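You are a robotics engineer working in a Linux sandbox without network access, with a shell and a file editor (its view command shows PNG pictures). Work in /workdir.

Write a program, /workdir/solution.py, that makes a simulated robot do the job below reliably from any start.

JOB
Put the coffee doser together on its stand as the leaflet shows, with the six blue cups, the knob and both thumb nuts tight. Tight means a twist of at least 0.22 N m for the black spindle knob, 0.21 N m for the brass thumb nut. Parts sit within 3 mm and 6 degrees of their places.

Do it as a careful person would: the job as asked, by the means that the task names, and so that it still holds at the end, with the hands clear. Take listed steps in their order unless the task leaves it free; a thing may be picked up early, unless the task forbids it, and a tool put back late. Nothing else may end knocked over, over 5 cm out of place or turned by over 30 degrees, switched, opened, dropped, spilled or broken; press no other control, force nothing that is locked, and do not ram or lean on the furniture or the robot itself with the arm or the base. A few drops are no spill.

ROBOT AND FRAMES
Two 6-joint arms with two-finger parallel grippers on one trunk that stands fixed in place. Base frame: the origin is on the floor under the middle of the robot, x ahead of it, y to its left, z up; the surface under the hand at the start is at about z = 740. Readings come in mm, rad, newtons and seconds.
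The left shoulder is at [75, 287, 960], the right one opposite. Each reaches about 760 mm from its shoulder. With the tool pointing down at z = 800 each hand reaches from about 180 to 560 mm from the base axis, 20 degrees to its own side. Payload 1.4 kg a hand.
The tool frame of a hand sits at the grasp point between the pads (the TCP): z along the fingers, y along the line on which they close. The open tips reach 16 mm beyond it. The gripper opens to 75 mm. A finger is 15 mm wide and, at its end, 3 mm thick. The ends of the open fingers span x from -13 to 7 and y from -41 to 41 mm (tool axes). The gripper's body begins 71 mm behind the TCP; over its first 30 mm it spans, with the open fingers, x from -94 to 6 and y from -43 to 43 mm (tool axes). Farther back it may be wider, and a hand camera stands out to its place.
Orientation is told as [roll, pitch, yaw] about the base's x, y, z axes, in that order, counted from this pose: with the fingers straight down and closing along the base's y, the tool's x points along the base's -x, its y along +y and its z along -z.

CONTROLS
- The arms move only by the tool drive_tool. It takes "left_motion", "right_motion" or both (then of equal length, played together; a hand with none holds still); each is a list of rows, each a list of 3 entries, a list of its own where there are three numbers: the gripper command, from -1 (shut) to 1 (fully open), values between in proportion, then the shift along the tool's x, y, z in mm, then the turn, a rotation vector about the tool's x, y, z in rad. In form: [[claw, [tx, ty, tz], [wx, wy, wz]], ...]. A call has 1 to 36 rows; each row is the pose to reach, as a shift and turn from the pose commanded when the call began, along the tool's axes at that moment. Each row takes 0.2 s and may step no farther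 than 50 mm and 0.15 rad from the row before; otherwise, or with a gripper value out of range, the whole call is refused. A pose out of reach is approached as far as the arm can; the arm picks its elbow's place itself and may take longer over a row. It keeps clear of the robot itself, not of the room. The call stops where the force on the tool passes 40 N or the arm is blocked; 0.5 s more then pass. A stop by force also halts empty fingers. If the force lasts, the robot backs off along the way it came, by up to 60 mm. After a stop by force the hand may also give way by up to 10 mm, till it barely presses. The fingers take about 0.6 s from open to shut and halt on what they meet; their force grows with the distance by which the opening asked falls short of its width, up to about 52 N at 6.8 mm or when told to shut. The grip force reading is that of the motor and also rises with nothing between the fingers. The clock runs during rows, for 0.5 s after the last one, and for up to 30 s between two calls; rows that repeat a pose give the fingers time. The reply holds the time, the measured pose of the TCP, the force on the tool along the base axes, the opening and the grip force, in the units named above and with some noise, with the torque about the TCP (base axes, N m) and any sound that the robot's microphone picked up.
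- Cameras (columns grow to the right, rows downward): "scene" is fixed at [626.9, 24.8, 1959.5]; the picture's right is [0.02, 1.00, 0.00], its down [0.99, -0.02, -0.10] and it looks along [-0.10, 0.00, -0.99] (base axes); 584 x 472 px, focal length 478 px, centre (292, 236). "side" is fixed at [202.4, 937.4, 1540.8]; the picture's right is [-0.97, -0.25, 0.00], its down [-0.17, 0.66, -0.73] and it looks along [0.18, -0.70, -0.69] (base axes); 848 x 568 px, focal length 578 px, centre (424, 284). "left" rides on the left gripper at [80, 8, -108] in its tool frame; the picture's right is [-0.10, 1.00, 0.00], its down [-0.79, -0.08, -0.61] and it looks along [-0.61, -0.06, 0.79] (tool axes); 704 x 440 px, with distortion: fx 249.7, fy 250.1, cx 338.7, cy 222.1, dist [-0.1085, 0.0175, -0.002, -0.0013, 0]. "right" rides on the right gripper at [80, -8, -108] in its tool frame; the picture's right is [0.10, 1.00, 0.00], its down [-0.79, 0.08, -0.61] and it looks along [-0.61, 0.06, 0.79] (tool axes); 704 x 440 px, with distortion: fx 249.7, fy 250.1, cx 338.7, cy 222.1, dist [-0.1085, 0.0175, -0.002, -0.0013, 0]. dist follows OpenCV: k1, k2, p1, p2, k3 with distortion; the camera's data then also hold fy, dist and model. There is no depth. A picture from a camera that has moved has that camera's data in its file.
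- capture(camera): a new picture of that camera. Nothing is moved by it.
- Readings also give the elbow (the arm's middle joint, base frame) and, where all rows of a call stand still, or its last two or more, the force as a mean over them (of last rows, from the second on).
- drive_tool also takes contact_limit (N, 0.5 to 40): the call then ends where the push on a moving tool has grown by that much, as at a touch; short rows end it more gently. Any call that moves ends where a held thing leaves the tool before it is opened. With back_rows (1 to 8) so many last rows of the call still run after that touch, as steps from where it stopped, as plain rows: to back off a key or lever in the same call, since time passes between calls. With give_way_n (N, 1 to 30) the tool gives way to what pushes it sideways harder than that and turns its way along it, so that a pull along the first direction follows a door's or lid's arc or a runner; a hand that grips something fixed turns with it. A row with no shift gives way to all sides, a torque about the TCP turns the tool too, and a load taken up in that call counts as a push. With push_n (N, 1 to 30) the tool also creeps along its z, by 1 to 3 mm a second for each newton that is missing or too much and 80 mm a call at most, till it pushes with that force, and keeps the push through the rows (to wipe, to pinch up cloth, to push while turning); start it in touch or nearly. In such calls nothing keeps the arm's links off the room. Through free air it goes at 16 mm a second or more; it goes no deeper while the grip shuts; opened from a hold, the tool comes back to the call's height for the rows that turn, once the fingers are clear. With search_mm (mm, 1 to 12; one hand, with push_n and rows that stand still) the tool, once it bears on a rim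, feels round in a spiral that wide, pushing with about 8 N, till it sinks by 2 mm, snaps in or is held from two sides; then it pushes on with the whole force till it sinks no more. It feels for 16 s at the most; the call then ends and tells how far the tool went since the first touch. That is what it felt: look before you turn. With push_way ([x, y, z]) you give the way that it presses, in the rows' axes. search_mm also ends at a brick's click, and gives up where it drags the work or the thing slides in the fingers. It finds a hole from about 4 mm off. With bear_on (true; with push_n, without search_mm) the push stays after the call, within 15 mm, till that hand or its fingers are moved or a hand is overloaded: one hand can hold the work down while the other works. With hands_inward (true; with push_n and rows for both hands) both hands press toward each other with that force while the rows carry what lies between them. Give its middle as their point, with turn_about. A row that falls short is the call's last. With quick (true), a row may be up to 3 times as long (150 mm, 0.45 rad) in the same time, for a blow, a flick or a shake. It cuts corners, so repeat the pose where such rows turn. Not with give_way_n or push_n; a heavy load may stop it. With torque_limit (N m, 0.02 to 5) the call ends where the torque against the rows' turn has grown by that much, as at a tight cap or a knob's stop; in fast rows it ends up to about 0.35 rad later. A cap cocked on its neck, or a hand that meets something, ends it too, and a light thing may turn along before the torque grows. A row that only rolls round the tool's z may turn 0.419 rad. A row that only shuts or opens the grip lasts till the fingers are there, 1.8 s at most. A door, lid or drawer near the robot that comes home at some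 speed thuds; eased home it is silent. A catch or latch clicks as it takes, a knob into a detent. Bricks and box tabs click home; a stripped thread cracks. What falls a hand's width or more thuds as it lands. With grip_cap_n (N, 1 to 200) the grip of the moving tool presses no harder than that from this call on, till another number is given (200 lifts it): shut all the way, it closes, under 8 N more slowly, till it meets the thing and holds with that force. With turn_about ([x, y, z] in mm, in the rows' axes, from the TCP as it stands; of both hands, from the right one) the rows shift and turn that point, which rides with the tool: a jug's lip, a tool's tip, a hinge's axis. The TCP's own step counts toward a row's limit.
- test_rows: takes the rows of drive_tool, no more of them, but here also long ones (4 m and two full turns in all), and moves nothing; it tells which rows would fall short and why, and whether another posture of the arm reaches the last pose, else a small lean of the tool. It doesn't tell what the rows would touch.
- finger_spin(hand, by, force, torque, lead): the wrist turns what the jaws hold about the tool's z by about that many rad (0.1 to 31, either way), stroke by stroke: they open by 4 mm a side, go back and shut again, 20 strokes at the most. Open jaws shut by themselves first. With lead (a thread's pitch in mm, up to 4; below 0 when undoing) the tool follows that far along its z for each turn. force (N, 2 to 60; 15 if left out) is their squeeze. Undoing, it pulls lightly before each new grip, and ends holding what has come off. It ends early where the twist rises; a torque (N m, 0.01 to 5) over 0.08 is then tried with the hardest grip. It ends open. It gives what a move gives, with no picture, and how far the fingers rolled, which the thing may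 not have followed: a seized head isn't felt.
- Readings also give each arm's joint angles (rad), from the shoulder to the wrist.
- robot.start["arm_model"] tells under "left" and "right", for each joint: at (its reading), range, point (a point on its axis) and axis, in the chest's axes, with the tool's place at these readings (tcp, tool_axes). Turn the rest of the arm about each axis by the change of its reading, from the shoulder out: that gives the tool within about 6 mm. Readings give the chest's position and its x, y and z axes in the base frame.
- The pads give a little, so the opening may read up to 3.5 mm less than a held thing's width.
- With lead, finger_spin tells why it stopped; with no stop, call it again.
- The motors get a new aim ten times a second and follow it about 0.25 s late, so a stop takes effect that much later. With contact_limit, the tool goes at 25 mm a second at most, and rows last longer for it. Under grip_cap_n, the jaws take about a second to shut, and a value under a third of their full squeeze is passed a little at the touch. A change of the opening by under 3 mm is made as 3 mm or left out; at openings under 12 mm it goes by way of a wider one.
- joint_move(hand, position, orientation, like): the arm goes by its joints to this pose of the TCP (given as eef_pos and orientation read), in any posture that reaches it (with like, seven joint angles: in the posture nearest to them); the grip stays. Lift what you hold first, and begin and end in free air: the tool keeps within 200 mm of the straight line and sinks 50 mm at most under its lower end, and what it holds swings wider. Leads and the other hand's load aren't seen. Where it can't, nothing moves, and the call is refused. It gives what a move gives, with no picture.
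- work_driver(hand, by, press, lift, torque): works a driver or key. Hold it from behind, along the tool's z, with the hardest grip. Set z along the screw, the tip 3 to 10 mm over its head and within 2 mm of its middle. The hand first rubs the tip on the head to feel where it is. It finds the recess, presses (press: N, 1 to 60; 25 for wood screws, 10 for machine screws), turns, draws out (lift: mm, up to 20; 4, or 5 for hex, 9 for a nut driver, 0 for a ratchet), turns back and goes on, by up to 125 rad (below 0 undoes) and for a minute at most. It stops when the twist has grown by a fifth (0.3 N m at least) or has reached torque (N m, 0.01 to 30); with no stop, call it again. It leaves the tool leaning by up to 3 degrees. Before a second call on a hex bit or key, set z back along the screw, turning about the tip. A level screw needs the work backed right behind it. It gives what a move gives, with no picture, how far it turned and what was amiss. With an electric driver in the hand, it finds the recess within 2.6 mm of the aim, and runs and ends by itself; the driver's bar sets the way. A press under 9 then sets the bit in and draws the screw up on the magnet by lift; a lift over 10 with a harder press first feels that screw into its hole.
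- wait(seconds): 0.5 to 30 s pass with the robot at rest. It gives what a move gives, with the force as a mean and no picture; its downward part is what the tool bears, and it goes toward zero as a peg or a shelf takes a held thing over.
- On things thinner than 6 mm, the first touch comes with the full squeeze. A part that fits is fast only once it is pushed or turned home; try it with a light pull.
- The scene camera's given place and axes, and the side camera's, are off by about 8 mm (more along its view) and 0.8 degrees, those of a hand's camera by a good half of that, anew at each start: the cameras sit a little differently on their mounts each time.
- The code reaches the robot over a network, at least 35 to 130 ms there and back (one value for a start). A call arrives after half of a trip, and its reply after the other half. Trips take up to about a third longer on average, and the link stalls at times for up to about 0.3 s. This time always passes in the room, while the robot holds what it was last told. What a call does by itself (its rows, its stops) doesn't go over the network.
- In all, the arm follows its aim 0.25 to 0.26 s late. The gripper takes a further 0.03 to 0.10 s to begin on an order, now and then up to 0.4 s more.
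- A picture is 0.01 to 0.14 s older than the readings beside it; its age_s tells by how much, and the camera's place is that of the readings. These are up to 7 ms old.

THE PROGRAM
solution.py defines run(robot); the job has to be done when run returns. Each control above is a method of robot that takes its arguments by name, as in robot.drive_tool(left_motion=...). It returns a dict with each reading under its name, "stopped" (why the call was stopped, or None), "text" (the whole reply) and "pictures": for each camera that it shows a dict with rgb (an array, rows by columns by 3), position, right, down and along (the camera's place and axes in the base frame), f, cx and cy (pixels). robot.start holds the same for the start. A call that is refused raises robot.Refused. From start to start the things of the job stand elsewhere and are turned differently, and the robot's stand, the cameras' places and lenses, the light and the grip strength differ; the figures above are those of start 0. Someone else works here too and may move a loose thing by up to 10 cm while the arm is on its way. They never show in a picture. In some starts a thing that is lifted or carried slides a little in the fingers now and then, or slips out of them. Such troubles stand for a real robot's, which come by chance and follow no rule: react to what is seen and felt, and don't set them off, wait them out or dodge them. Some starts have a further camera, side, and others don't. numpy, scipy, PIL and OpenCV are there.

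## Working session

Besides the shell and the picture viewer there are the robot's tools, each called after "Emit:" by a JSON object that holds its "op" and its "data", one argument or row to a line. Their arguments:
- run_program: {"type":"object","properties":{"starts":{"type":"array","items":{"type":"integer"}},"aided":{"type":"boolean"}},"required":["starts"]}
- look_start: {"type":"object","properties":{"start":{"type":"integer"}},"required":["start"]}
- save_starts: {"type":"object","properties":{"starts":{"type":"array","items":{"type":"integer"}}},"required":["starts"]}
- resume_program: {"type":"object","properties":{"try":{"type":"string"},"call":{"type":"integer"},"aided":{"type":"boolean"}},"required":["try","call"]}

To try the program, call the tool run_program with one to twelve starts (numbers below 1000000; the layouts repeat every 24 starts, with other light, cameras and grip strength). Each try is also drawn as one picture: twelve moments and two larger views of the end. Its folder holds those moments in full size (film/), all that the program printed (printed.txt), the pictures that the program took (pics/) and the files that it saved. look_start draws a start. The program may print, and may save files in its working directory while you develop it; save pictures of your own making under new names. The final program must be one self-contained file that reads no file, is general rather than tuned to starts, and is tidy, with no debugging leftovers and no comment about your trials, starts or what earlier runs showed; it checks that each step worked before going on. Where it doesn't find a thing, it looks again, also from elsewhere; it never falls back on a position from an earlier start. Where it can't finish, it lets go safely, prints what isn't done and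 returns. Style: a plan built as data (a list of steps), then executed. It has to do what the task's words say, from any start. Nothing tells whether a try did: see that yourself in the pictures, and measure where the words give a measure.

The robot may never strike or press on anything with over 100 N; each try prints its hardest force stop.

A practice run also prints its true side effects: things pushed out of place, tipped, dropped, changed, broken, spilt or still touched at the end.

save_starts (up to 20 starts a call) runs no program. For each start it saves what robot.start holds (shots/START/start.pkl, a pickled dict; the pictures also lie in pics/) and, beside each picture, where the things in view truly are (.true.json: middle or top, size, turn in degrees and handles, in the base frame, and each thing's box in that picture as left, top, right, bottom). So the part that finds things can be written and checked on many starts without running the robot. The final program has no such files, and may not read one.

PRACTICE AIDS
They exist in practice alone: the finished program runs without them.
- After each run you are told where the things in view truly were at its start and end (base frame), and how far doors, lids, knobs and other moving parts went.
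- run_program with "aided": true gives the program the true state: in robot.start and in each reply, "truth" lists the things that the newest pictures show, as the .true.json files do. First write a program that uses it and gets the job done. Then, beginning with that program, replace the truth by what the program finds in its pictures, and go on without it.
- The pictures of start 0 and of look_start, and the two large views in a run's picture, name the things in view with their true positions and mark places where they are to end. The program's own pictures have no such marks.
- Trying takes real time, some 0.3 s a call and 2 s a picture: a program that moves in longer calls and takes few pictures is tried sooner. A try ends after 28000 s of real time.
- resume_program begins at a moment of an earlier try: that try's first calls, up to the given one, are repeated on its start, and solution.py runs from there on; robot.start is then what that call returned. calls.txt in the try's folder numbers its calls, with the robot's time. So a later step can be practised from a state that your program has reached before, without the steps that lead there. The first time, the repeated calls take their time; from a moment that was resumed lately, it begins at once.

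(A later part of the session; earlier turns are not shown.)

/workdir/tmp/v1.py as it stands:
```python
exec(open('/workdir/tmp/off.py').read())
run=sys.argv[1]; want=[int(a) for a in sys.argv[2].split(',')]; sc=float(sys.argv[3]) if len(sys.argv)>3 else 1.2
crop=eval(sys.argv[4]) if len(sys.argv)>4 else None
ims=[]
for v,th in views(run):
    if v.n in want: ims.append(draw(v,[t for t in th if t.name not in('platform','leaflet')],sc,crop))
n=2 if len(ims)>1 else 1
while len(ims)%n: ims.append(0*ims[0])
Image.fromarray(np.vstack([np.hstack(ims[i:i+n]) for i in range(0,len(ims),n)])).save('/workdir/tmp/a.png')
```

View /workdir/tmp/a.png

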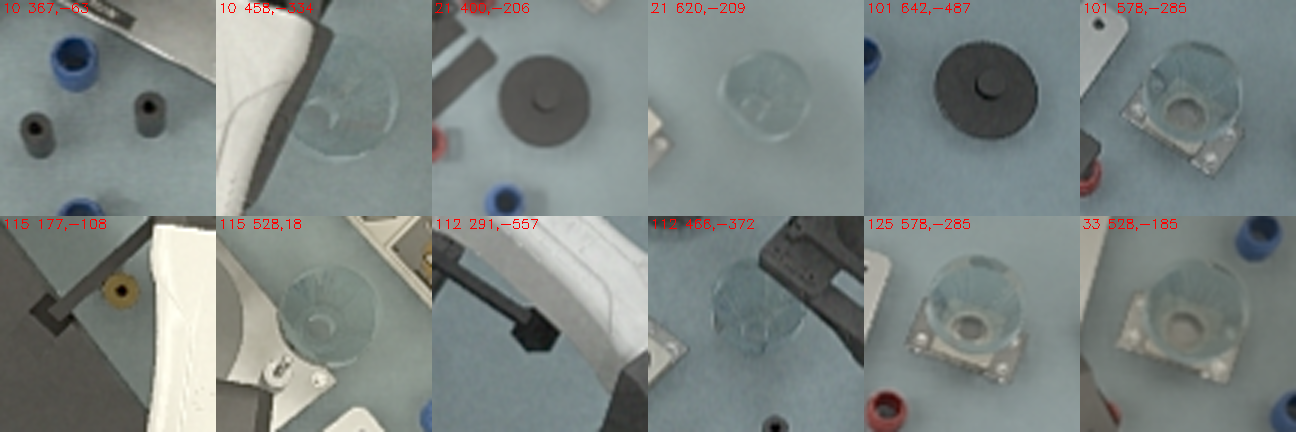

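```bash
cd /workdir; sed -n 429,452p runs/023_start0/calls.txt | tr '\n' ';'; sed -n 606,622p runs/023_start0/calls.txt | tr '\n' ';'; grep -n "look#.*hop" runs/023_start1/log.txt | cut -c1-40,60-200 | tail -12; python3 tmp/v1.py 023_start0 698,700,707,715 2 "(170,60,500,340)"
```

```text
429 897.2 s drive_tool;430 897.4 s capture;431 898.8 s drive_tool;432 909.4 s drive_tool;433 916.3 s drive_tool;434 926.5 s drive_tool;435 933.4 s drive_tool;436 944.0 s drive_tool;437 950.8 s drive_tool;438 961.2 s drive_tool;439 968.1 s drive_tool;440 968.2 s capture;441 979.3 s drive_tool;442 986.1 s drive_tool;443 996.4 s drive_tool;444 1003.2 s drive_tool;445 1012.7 s drive_tool;446 1019.5 s drive_tool;447 1029.4 s drive_tool;448 1036.3 s drive_tool;449 1036.4 s capture;450 1048.8 s drive_tool;451 1055.7 s drive_tool;452 1066.3 s drive_tool;606 1712.6 s capture;607 1716.5 s drive_tool;608 1716.6 s capture;609 1718.0 s drive_tool;610 1728.3 s drive_tool;611 1735.3 s drive_tool;612 1745.2 s drive_tool;613 1752.5 s drive_tool;614 1761.7 s drive_tool;615 1769.2 s drive_tool;616 1778.8 s drive_tool;617 1785.9 s drive_tool;618 1786.0 s capture;619 1794.3 s drive_tool;620 1801.6 s drive_tool;621 1811.8 s drive_tool;622 1819.1 s drive_tool;526:   look#631 r d [ 0.  -0.5  0.5] [ 259 pla0.74 dis0.66 rot0.65 bri0.64 cup0.43 cup0.27 cup0.50 kno0.50 nut0.55 nut0.46 spa0.70 hop0.40
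528:   look#633 r d [ 0.3  0.9 -0.1] [-266 pla0.64 dis0.50 rot0.58 bri0.71 cup0.44 cup0.37 kno0.42 spa0.70 hop0.30
532:   look#638 r d [-0.   0.2 -1.8] [1.pla0.58 dis0.50 rot0.56 bri0.69 cup0.51 cup0.47 kno0.45 spa0.63 hop0.58
536:   look#641 r d [-0.4  0.2 -0.2] [-463 dis0.76 bri0.68 cup0.74 cup0.75 kno0.31 nut0.61 nut0.62 hop0.61
537:   look#643 r d [0.1 0.3 0.8] [ 3.  dis0.77 bri0.68 cup0.74 cup0.75 kno0.34 nut0.68 nut0.64 hop0.67
544:   look#650 r d [-0.5 -0.6  0.2] [-072 bri0.50 cup0.42 kno0.39 nut0.43 hop0.64
554:   look#659 r d [-0.7  0.4  0.5] [ 078 bri0.45 lid0.61 cup0.68 kno0.55 nut0.69 hop0.69
555:   look#661 r d [-0.1  0.3  0.1] [ 075 bri0.53 lid0.62 cup0.58 cup0.70 kno0.39 nut0.63 hop0.63
560:   look#667 r d [ 0.3 -0.6  0.8] [-156 lid0.72 nut0.59 hop0.74
```

View /workdir/tmp/a.png

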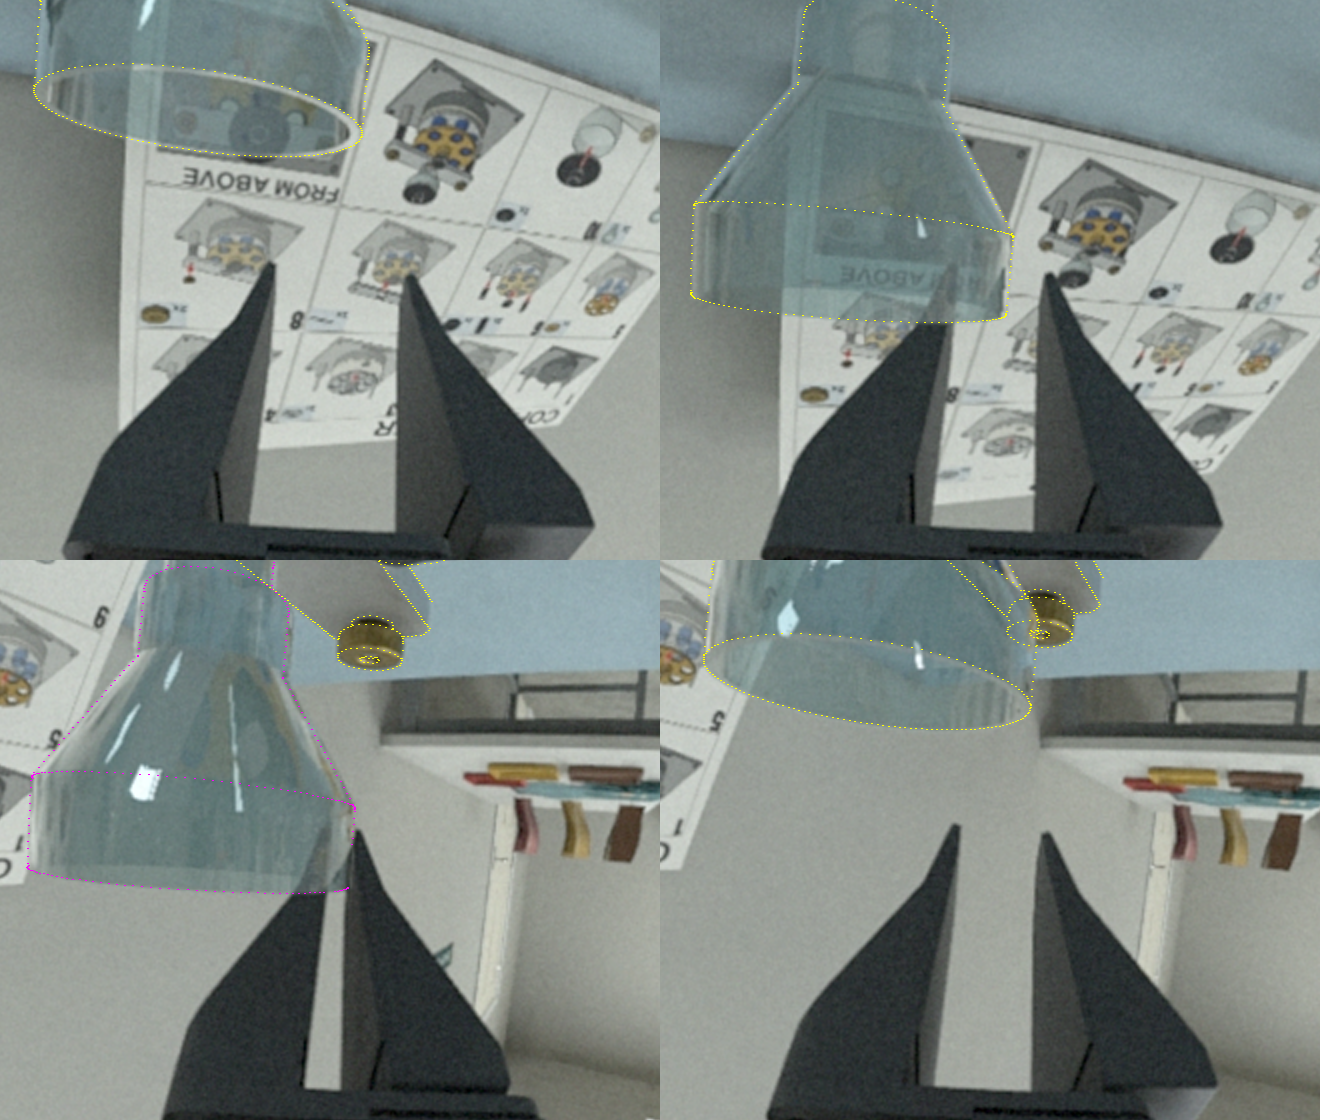

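```bash
cd /workdir; wc -l src/*.py dev/*.py; cat dev/build.py; cat dev/debug.py; cat tmp/full.py; cat dev/ed.py
```

```text
   157 src/a_geometry.py
   137 src/b_solids.py
   122 src/c_parts.py
   319 src/d_vision.py
   212 src/e_arm.py
   175 src/f_bench.py
   202 src/g_planner.py
    82 src/h_skills.py
   197 src/i_handling.py
   111 src/j_screwing.py
    74 src/k_plan.py
   113 dev/ba.py
    36 dev/base.py
     5 dev/build.py
    51 dev/debug.py
     5 dev/ed.py
    36 dev/kin.py
    23 dev/lib.py
    18 dev/mont.py
    15 dev/plot.py
    35 dev/shapes.py
   199 dev/vis.py
  2324 total
import sys,glob
src=''.join(open(f).read() for f in sorted(glob.glob('/workdir/src/*.py')))
for extra in sys.argv[1:]: src+='\n\n'+open(extra).read()
open('/workdir/solution.py','w').write(src)
compile(src,'solution.py','exec')
import pickle,os,time,sys
np.set_printoptions(precision=1,suppress=True,linewidth=200)
class Counting:
    def __init__(s,robot): s._r=robot; s.n=0; s.start=robot.start; s.Refused=robot.Refused; s.truth=None; s.t=0
    def __getattr__(s,k):
        f=getattr(s._r,k)
        def g(**kw):
            s.n+=1; r=f(**kw)
            if r.get('truth'): s.truth=r['truth']
            s.t=r.get('t',s.t)
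            if k=='capture': s.pic=r['pictures'][kw['camera']]
            t=r.get('text','')
            odd=[l for l in t.split('\n') if l and not l.startswith(('t:','left_','right_','chest')) and 'joints allow' not in l]
            if odd and k!='capture': print('   [%d %s] %s'%(s.n,k,' | '.join(odd)[:400]))
            return r
        return g
class Debug:
    looks=[];drives=[]
    def drive(s,arm,start,path,wrench):
        s.drives.append(dict(n=arm.robot.n,hand=arm.hand,start=start,path=path,q=arm.q,aim=arm.aim,drag=arm.drag,load=arm.load,bias=arm.bias,wrench=wrench,F=np.r_[arm.reply[arm.hand+'_ft_force'],arm.reply[arm.hand+'_moment']],held=arm.held and arm.held.name))
        pickle.dump(s.drives,open('drives.pkl','wb'))
    def look(s,bench,arm,view,predicted):
        r=bench.robot; d=between(predicted,view.pose)
        sup=' '.join('%s%.2f'%(t.name[:3],v.mean()) for t,v in view.support.items() if t.state!='loose' or norm(t.middle()-origin(arm.pose()))<100)
        print('   look#%d %s d'%(r.n,arm.hand[0]),d[:3],d[3:]*1e3,sup)
        s.looks.append(dict(n=r.n,hand=arm.hand,pose=view.pose,mount=arm.mount,gap=arm.gap,q=arm.q,load=arm.load,things=[(t.name,t.pose,t.state) for t in bench.things],pic={k:v for k,v in r.pic.items() if k!='rgb'},truth=r.truth))
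        pickle.dump(s.looks,open('looks.pkl','wb'))
    def truth(s,bench,name):
        return [(t['centre'],t['yaw'],t['tilt']) for t in (bench.robot.truth or []) if name in t['name']]
    def save(s,bench,tag):
        robot=bench.robot
        bench.robot=None
        for a in bench.arms: a.robot=None
        try:
            import copyreg
            st=dict(things=[(t.name,t.pose,t.state) for t in bench.things],tc=bench.table_colours,sp=bench.scene_pose,arms=[{k:(bench.things.index(v) if k=='held' and v else v) for k,v in a.__dict__.items() if k not in('reply','robot')} for a in bench.arms],n=robot.n)
            pickle.dump(st,open('state_%s.pkl'%tag,'wb')); print('== state',tag,'call',robot.n,'t',robot.t)
        finally:
            bench.robot=robot
            for a in bench.arms: a.robot=robot
    def load(s,bench,st):
        bench.things=[]
        for n,p,state in st['things']:
            if n=='spindle': continue
            t=Thing(n,p);t.state=state;bench.things.append(t)
        bench.table_colours=st['tc']; bench.scene_pose=st.get('sp')
        for a,d in zip(bench.arms,st['arms']):
            a.__dict__.update(d)
            if d['held'] is not None: a.held=bench.things[d['held']]
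        bench.robot.n=st['n']
DEBUG=Debug()
_run=run
def run(robot):
    import traceback
    out=sys.stdout; sys.stdout=open('log.txt','w',buffering=1); r=Counting(robot); t0=time.process_time()
    try: _run(r)
    except Exception: traceback.print_exc(file=sys.stdout); raise
    finally:
        print('END t',r.t,'calls',r.n,'cpu',time.process_time()-t0); sys.stdout=out
        print(''.join(l for l in open('log.txt') if l.startswith(('Trouble','Not done','END')))[:900])
def sub(p,*pairs):
    p='/workdir/'+p; s=open(p).read()
    for a,b in zip(pairs[::2],pairs[1::2]):
        assert s.count(a)==1,(p,s.count(a),a); s=s.replace(a,b)
    open(p,'w').write(s)
```

```bash
cd /workdir; cat src/a_geometry.py src/b_solids.py src/c_parts.py
```

```text
"""Puts the coffee doser together on its stand.

Parts are found by matching edge and colour models to the pictures.  Each arm is calibrated against the stand with
its own camera.  PLAN lists the leaflet's steps; `run` carries them out one by one and checks each of them.
Lengths are in mm and angles in rad.  A pose is a 4 x 4 matrix; a twist is a shift and a rotation vector.
"""
from collections import namedtuple
from itertools import product

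import cv2
import numpy as np
from scipy.spatial import ConvexHull
from scipy.spatial.transform import Rotation

TABLE = 740.0
DEG = np.pi / 180
UP = np.array([0.0, 0.0, 1.0])


# ---------------------------------------------------------------- poses

def norm(v):
    return np.linalg.norm(v, axis=-1)


def unit(v):
    return np.asarray(v, float) / (norm(v)[..., None] + 1e-12)


def wrap(angle, period=2 * np.pi):
    return (angle + period / 2) % period - period / 2


def shift(x=0.0, y=0.0, z=0.0):
    T = np.tile(np.eye(4), np.broadcast(x, y, z).shape + (1, 1))
    T[..., 0, 3], T[..., 1, 3], T[..., 2, 3] = x, y, z
    return T


def turn(axis, angle):
    """A turn about the x, y or z axis (0, 1 or 2)."""
    T = np.tile(np.eye(4), np.shape(angle) + (1, 1))
    i, j = (axis + 1) % 3, (axis + 2) % 3
    T[..., i, i] = T[..., j, j] = np.cos(angle)
    T[..., j, i] = np.sin(angle)
    T[..., i, j] = -np.sin(angle)
    return T


def upright(x, y, z, yaw=0.0):
    return shift(x, y, z) @ turn(2, yaw)


def frame(position, axes):
    T = shift(*position)
    T[:3, :3] = axes
    return T


def inv(T):
    return np.linalg.inv(T)


def apply(T, points):
    return np.asarray(points, float) @ np.swapaxes(T[..., :3, :3], -1, -2) + T[..., None, :3, 3]


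def origin(T):
    return T[..., :3, 3]


def yaw_of(T):
    return np.arctan2(T[..., 1, 0] - T[..., 0, 1], T[..., 0, 0] + T[..., 1, 1])


def tilt_of(T):
    return np.arccos(np.clip(T[..., 2, 2], -1, 1))


def twisted(T, twist):
    """The pose shifted, and turned about its own origin, along the outer axes."""
    twist = np.asarray(twist, float)
    R = Rotation.from_rotvec(twist[..., 3:].reshape(-1, 3)).as_matrix().reshape(twist.shape[:-1] + (3, 3))
    out = np.tile(np.eye(4), np.broadcast_shapes(T.shape[:-2], twist.shape[:-1]) + (1, 1))
    out[..., :3, :3], out[..., :3, 3] = R @ T[..., :3, :3], origin(T) + twist[..., :3]
    return out


def between(A, B):
    """The twist that takes pose A to pose B."""
    R = B[..., :3, :3] @ np.swapaxes(A[..., :3, :3], -1, -2)
    w = Rotation.from_matrix(R.reshape(-1, 3, 3)).as_rotvec().reshape(R.shape[:-2] + (3,))
    return np.concatenate([origin(B) - origin(A), w], -1)


def spread(*sigmas):
    return np.diag(np.square(np.array(sigmas, float)) + 1e-12)


# ---------------------------------------------------------------- kinematics

SIDE = {'left': 1.0, 'right': -1.0}
DOWN = np.diag([-1.0, 1.0, -1.0, 1.0])
JOINT_LOW = np.array([-2.583, -1.535, 0.30, -1.535, 0.035, -2.059])
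JOINT_HIGH = np.array([3.019, 2.059, 3.054, 1.535, 3.106, 2.059])
UPPER_ARM, FOREARM, FOREARM_BEND, WRIST = 264.0, np.hypot(245, 60), np.arctan2(60, 245), 74.0
TOOL = DOWN @ shift(44, 0, 166.3)


def shoulder(side):
    return np.array([60.0, 300.0 * side, 960.0])


def chain(side, q):
    """The tool's pose, and a point on and the direction of each joint's axis."""
    q, quarter = np.moveaxis(np.asarray(q, float), -1, 0), np.pi / 2
    T1 = shift(*shoulder(side)) @ turn(2, -side * q[0])
    T2 = T1 @ shift(x=20) @ turn(1, q[1])
    T3 = T2 @ shift(z=UPPER_ARM) @ turn(1, q[2] - quarter)
    T4 = T3 @ shift(245, 0, 60) @ turn(1, q[3] - quarter)
    T5 = T4 @ shift(z=-WRIST) @ turn(0, side * (q[4] - quarter))
    T6 = T5 @ turn(2, side * q[5])
    points = np.stack([origin(T) for T in (T1, T2, T3, T4, T5, T6)], -2)
    axes = [-side * T1[..., :3, 2], T2[..., :3, 1], T3[..., :3, 1], T4[..., :3, 1], side * T5[..., :3, 0],
            side * T6[..., :3, 2]]
    return T6 @ TOOL, points, np.stack(axes, -2)


def jacobian(side, q, point):
    _, points, axes = chain(side, q)
    return np.swapaxes(np.concatenate([np.cross(axes, point[..., None, :] - points), axes], -1), -1, -2)


def solve_joints(side, T):
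    """Joint angles for a tool pose; where it is too far away, the elbow's angle comes out below its range."""
    T = T @ inv(TOOL)
    x, y, z = np.moveaxis(origin(T) - shoulder(side), -1, 0)
    azimuth = np.arctan2(y, x)
    M = turn(2, -azimuth) @ T
    pitch = np.arctan2(M[..., 0, 2], M[..., 2, 2])
    r, z = np.hypot(x, y) - 20 + WRIST * np.sin(pitch), z + WRIST * np.cos(pitch)
    c = np.clip((r * r + z * z - UPPER_ARM ** 2 - FOREARM ** 2) / (2 * UPPER_ARM * FOREARM), -1, 1)
    q2 = np.arctan2(r, z) - np.arctan2(FOREARM * np.sqrt(1 - c * c), UPPER_ARM + FOREARM * c)
    q3 = np.arccos(c) + FOREARM_BEND
    q5 = np.pi / 2 - side * np.arcsin(np.clip(M[..., 1, 2], -1, 1))
    q6 = side * np.arctan2(M[..., 1, 0], M[..., 1, 1])
    return np.stack([-side * azimuth, q2, q3, pitch - q2 - q3 + np.pi, q5, q6], -1)


def joint_margin(q):
    """How far the joints are from their limits, and the elbow from being straight."""
    return np.minimum(np.minimum(q - JOINT_LOW, JOINT_HIGH - q).min(-1), 0.6 * (q[..., 2] - 0.42))


def pointing(yaw, lean):
    """The tool's axes when it faces along `yaw` with the fingers leaning outward from straight down."""
    return turn(2, yaw) @ turn(1, -np.asarray(lean, float)) @ DOWN


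# ---------------------------------------------------------------- solids

def segment(a, b, step):
    a, b = np.asarray(a, float), np.asarray(b, float)
    n = max(2, int(norm(b - a) / step + 0.37))
    return a + (np.arange(n)[:, None] + 0.5) / n * (b - a), np.tile(unit(b - a), (n, 1))


def ring(radius, n=6, start=0.0):
    a = start + np.arange(n) * 2 * np.pi / n
    return radius * np.c_[np.cos(a), np.sin(a)]


def box(x0, x1, y0, y1):
    return [(x0, y0), (x1, y0), (x1, y1), (x0, y1)]


def clip_rays(distance, rate, near=0.0, far=1.0):
    """The stretch of each ray that lies behind all of some planes."""
    rate = np.where(np.abs(rate) < 1e-9, 1e-9, rate)
    t = -distance / rate
    return (np.maximum(near, np.where(rate < 0, t, -np.inf).max(1)),
            np.minimum(far, np.where(rate > 0, t, np.inf).min(1)))


class Round:
    """A cylinder or cone along z with through holes.  `show` names the edges that show: bottom, top, sides."""

    def __init__(self, z0, z1, r0, r1=None, at=(0, 0), holes=(), show='bts'):
        self.z0, self.z1, self.r0, self.r1 = z0, z1, r0, r0 if r1 is None else r1
        self.at, self.holes, self.show = np.array(at, float), holes, show
        self.slope = (self.r1 - r0) / (z1 - z0)
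        self.reach = norm(self.at) + max(r0, self.r1)

    def radius(self, z):
        return self.r0 + self.slope * (z - self.z0)

    def edges(self, eye, step):
        out = []
        for key, z in (('b', self.z0), ('t', self.z1)):
            if key in self.show:
                u = ring(1, max(12, int(2 * np.pi * self.radius(z) / step + 0.37)))
                out.append((np.c_[self.at + self.radius(z) * u, np.full(len(u), z)], np.c_[-u[:, 1], u[:, 0], 0 * u[:, 0]]))
        d = eye[:2] - self.at
        k = self.radius(eye[2]) / (norm(d) + 1e-9)
        if 's' in self.show and abs(k) < 1:
            for a in np.arctan2(d[1], d[0]) + np.arccos(k) * np.array([1, -1]):
                u = np.array([np.cos(a), np.sin(a)])
                out.append(segment([*(self.at + self.r0 * u), self.z0], [*(self.at + self.r1 * u), self.z1], step))
        return out + [e for hole in self.holes for e in hole.edges(eye, step)]

    def sideways(self, P):
        return norm(P[..., :2] - self.at) - self.radius(np.clip(P[..., 2], self.z0, self.z1))

    def distance(self, P):
        side, high = self.sideways(P), np.maximum(self.z0 - P[..., 2], P[..., 2] - self.z1)
        return np.hypot(np.maximum(side, 0), np.maximum(high, 0)) + np.minimum(np.maximum(side, high), 0)

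    def stretch(self, P, D, near, far, skin):
        r, dr = self.radius(P[:, 2]) - skin, self.slope * D[:, 2]
        p, d = P[:, :2] - self.at, D[:, :2]
        a = np.maximum((d * d).sum(1) - dr * dr, 1e-6)
        b, c = (p * d).sum(1) - r * dr, (p * p).sum(1) - r * r
        root = np.sqrt(np.maximum(b * b - a * c, 0))
        return np.maximum(near, (-b - root) / a), np.minimum(far, (-b + root) / a)

    def blocks(self, P, D, skin=0.3):
        """Which of the rays from P to P + D pass through the solid."""
        near, far = clip_rays(np.c_[self.z0 - P[:, 2], P[:, 2] - self.z1] + skin, np.c_[-D[:, 2], D[:, 2]])
        near, far = self.stretch(P, D, near, far, skin)
        hit = near < far
        i = np.flatnonzero(hit)
        for hole in self.holes if len(i) else ():
            enters, leaves = (hole.sideways(P[i] + t[i, None] * D[i]) < skin for t in (near, far))
            hit[i[enters & leaves]] = False
        return hit


class Prism(Round):
    """A convex outline, counter-clockwise, raised along z."""

    def __init__(self, z0, z1, corners, holes=(), show='bts'):
        self.z0, self.z1, self.corners, self.holes, self.show = z0, z1, np.array(corners, float), holes, show
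        along = unit(np.roll(self.corners, -1, 0) - self.corners)
        self.normals = np.c_[along[:, 1], -along[:, 0]]
        self.offsets = (self.normals * self.corners).sum(1)
        self.reach = norm(self.corners).max()

    def edges(self, eye, step):
        out = []
        for a, b in zip(self.corners, np.roll(self.corners, -1, 0)):
            out += [segment([*a, z], [*b, z], step) for key, z in (('b', self.z0), ('t', self.z1)) if key in self.show]
            if 's' in self.show:
                out.append(segment([*a, self.z0], [*a, self.z1], step))
        return out + [e for hole in self.holes for e in hole.edges(eye, step)]

    def sideways(self, P):
        return (P[..., :2] @ self.normals.T - self.offsets).max(-1)

    def stretch(self, P, D, near, far, skin):
        return clip_rays(P[:, :2] @ self.normals.T - self.offsets + skin, D[:, :2] @ self.normals.T, near, far)


class Hull:
    """The convex hull of some points."""

    def __init__(self, points):
        hull = ConvexHull(np.array(points, float))
        self.planes, self.facets = hull.equations, hull.points[hull.simplices]

    def blocks(self, P, D, skin=-0.5):
        near, far = clip_rays(P @ self.planes[:, :3].T + self.planes[:, 3] + skin, D @ self.planes[:, :3].T)
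        return near < far

    def surface(self, step):
        points = []
        for a, b, c in self.facets:
            n = int(max(norm(b - a), norm(c - a), norm(c - b)) / step * 1.5) + 1
            points += [a + (i * (b - a) + j * (c - a)) / n for i in range(n + 1) for j in range(n + 1 - i)]
        points = np.vstack([self.facets.reshape(-1, 3), points])
        return points[np.unique(np.round(points / step), axis=0, return_index=True)[1]]


def hidden(solids, P, eye):
    hit = np.zeros(len(P), bool)
    for solid in solids:
        hit |= solid.blocks(P, eye - P)
    return hit


def outline(solids, eye, step):
    """Points on the edges that are seen from `eye`, and the edges' directions there."""
    P, T = (np.vstack(a) for a in zip(*[e for solid in solids for e in solid.edges(eye, step)]))
    seen = ~hidden(solids, P, eye)
    return P[seen], T[seen]


# ---------------------------------------------------------------- the things on the table

# period: the turn after which it looks the same (0 if round).  count: how many there are.
Kind = namedtuple('Kind', 'solids colour period count')
POSTS = [(52.0, 97.0), (52.0, -97.0)]
POCKETS = ring(52.0)
HEXAGON = ring(1.0, start=30 * DEG)

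KINDS = {
    'stand': Kind([
        Prism(0, 11.6, box(-94.5, 94.5, -129.6, 129.6)),
        Prism(11.0, 12.0, box(-91.5, -79.5, -49.8, 49.8), show='t'),
        Round(11.6, 45.0, 75.9, holes=[Round(0, 45.0, 13.6, at=(-52.4, 0), show='t')]),
        Round(45.0, 51.7, 3.8, at=(0, 60.0), show='ts'),
        Round(45.0, 65.3, 9.6, show='ts'),
        Prism(65.3, 111.2, 9.3 * HEXAGON, show='ts'),
        Round(111.2, 129.2, 4.8, show='ts'),
        *[Round(11.6, 57.6, 10.8, at=post) for post in POSTS],
        *[Round(57.6, 128.0, 3.9, at=post, show='ts') for post in POSTS]], 'grey', 2 * np.pi, 1),
    'platform': Kind([Prism(830.0, 895.0, box(-200.0, 162.0, -445.0, 445.0))], 'black', 2 * np.pi, 0),
    'leaflet': Kind([Prism(-210.0, 210.0, [(0, 0), (152.0, 0), (151.0, 265.0), (0, 5.0)])], 'white', 2 * np.pi, 1),
    'plate': Kind([
        Round(0, 9.8, 78.0, holes=[Round(0, 9.8, 13.6, at=(-52.4, 0), show='bt'),
                                   Round(0, 9.8, 4.1, at=(0, 60.0), show='t')]),
        Round(9.8, 22.0, 13.0, holes=[Round(0, 22.0, 9.7, show='t')])], 'white', 2 * np.pi, 1),
    'disc': Kind([
        Round(0, 6.7, 74.0, holes=[Round(0, 6.7, 15.2, at=pocket, show='bt') for pocket in POCKETS]),
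        Round(6.7, 24.0, 15.7, holes=[Prism(0, 24.0, 9.7 * HEXAGON, show='t')])], 'gold', np.pi / 3, 1),
    'rotor': Kind([
        Round(0, 7.7, 74.0, holes=[Round(0, 7.7, 15.3, at=pocket, show='bt') for pocket in POCKETS]),
        Round(7.7, 36.0, 18.9, holes=[Prism(0, 36.0, 9.7 * HEXAGON, show='t')])], 'grey', np.pi / 3, 1),
    'bridge': Kind([
        Prism(0, 12.0, [(-109.0, -23.1), (109.0, -23.1), (114.0, -18.1), (114.0, 18.1), (109.0, 23.1), (-109.0, 23.1),
                        (-114.0, 18.1), (-114.0, -18.1)], show='bt',
              holes=[Round(0, 12.0, 14.9, show='bt'), Round(0, 12.0, 4.4, at=(97.0, 0), show='t'),
                     Round(0, 12.0, 4.4, at=(-97.0, 0), show='t')])], 'grey', np.pi, 1),
    'lid': Kind([
        Round(0, 7.0, 35.0, show='bs'),
        Round(7.0, 10.0, 41.5),
        Round(10.0, 18.3, 6.0, show=''),
        Round(18.3, 31.0, 11.2)], 'black', 0, 1),
    'holder': Kind([
        Prism(0, 3.0, box(-24.0, 24.0, -46.0, 46.0), show='t'),
        Prism(3.0, 19.0, box(-24.5, 24.5, -24.5, 24.5), holes=[Round(0, 19.0, 15.0, show='t')], show='bt')],
        'grey', np.pi, 1),
    'cup': Kind([
        Round(0, 8.0, 14.3, show='bs'),
        Round(8.0, 36.0, 16.4),
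        Round(36.0, 44.0, 14.3, holes=[Round(0, 44.0, 11.8, show='t')], show='ts')], 'blue', 0, 6),
    'red cup': Kind([
        Round(0, 8.0, 14.3, show='bs'),
        Round(8.0, 24.0, 16.4),
        Round(24.0, 32.0, 14.3, holes=[Round(0, 32.0, 11.8, show='t')], show='ts')], 'red', 0, 2),
    'knob': Kind([
        Round(0, 7.7, 11.4, show='bs'),
        Round(7.7, 9.5, 18.7, 20.3, show='b'),
        Round(9.5, 20.0, 20.3, show='s'),
        Round(20.0, 21.9, 20.3, 18.7, show='t')], 'black', 0, 1),
    'nut': Kind([
        Round(0, 5.6, 9.0, show='bs'),
        Round(5.6, 15.0, 13.8, holes=[Round(0, 15.0, 4.1, show='t')])], 'gold', 0, 2),
    'spacer': Kind([Round(0, 45.0, 10.6, holes=[Round(0, 45.0, 4.2, show='t')])], 'black', 0, 2),
    'hopper': Kind([
        Round(0, 13.0, 13.5, show='bs'),
        Round(13.0, 31.0, 18.6, show='bs'),
        Round(31.0, 63.4, 18.6, 40.2, show='s'),
        Round(63.4, 84.0, 40.2)], 'clear', 0, 1),
}


class Thing:
    """Something on the table.  Its state is fixed, loose, held or placed."""

    def __init__(self, name, pose):
        self.name, self.kind, self.pose = name, KINDS[name], pose
        self.state = 'fixed' if name in ('stand', 'platform', 'leaflet', 'holder') else 'loose'
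        self.solids = self.kind.solids
        self.low, self.high = min(s.z0 for s in self.solids), max(s.z1 for s in self.solids)
        self.reach, self.waist = max((s.reach, s.z0) for s in self.solids)
        self.size = np.hypot(self.reach, (self.high - self.low) / 2)

    def middle(self):
        return apply(self.pose, [[0, 0, (self.low + self.high) / 2]])[0]

    def local(self, points):
        return apply(inv(self.pose), points)

    def distance(self, points):
        P = self.local(points)
        return np.min([solid.distance(P) for solid in self.solids], 0)

    def hides(self, points, eye):
        to_middle = self.middle() - eye
        near = norm(np.cross(unit(points - eye), to_middle)) < self.size
        hit = np.zeros(len(points), bool)
        if near.any() and self.kind.colour != 'clear':
            hit[near] = hidden(self.solids, self.local(points[near]), self.local([eye])[0])
        return hit


# ---------------------------------------------------------------- the gripper, in its tool frame

# A finger's corners as x, distance from its inner face, and z.
TIP, KNEE, HEEL = (6.37, 1.91, 13.02), (7.23, 6.25, -14.65), (7.88, 20.58, -50.61)
PAD_BACK, PAD_FRONT, BLADE = (4.71, 0, 14.89), (-7.86, 0, 14.4), (-44.28, 0, -39.81)
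FINGER = [Hull([TIP, KNEE, PAD_BACK, PAD_FRONT, (-7.9, 2, 13), (7.2, 0, -14.65), (-27.4, 0, -14.65), (-27.4, 5, -14.65)]),
          Hull([KNEE, HEEL, BLADE, (7.2, 0, -14.65), (-27.4, 0, -14.65), (-27.4, 5, -14.65), (-44.3, 10, -39.8)]
               + [(x, y, -71) for x in (7.9, -60) for y in (0, 20.6)])]
BODY = [Hull(list(product((-94, 8), (-45, 45), (-101, -66)))), Hull(list(product((-80, -8), (-36, 36), (-175, -101))))]
CAMERA = np.array([[-0.0972, -0.7869, -0.6094, 80], [0.9953, -0.0771, -0.0592, 8], [-0.0004, -0.6123, 0.7906, -108],
                   [0, 0, 0, 1]])


def finger_frames(gap):
    return [shift(y=side * gap / 2) @ np.diag([1, side, 1, 1]) for side in (1.0, -1.0)]


def nominal_mount(side):
    T = np.diag([1, side, 1, 1]) @ CAMERA @ np.diag([side, 1, 1, 1])
    return frame(origin(T), Rotation.from_matrix(T[:3, :3]).as_matrix())
```

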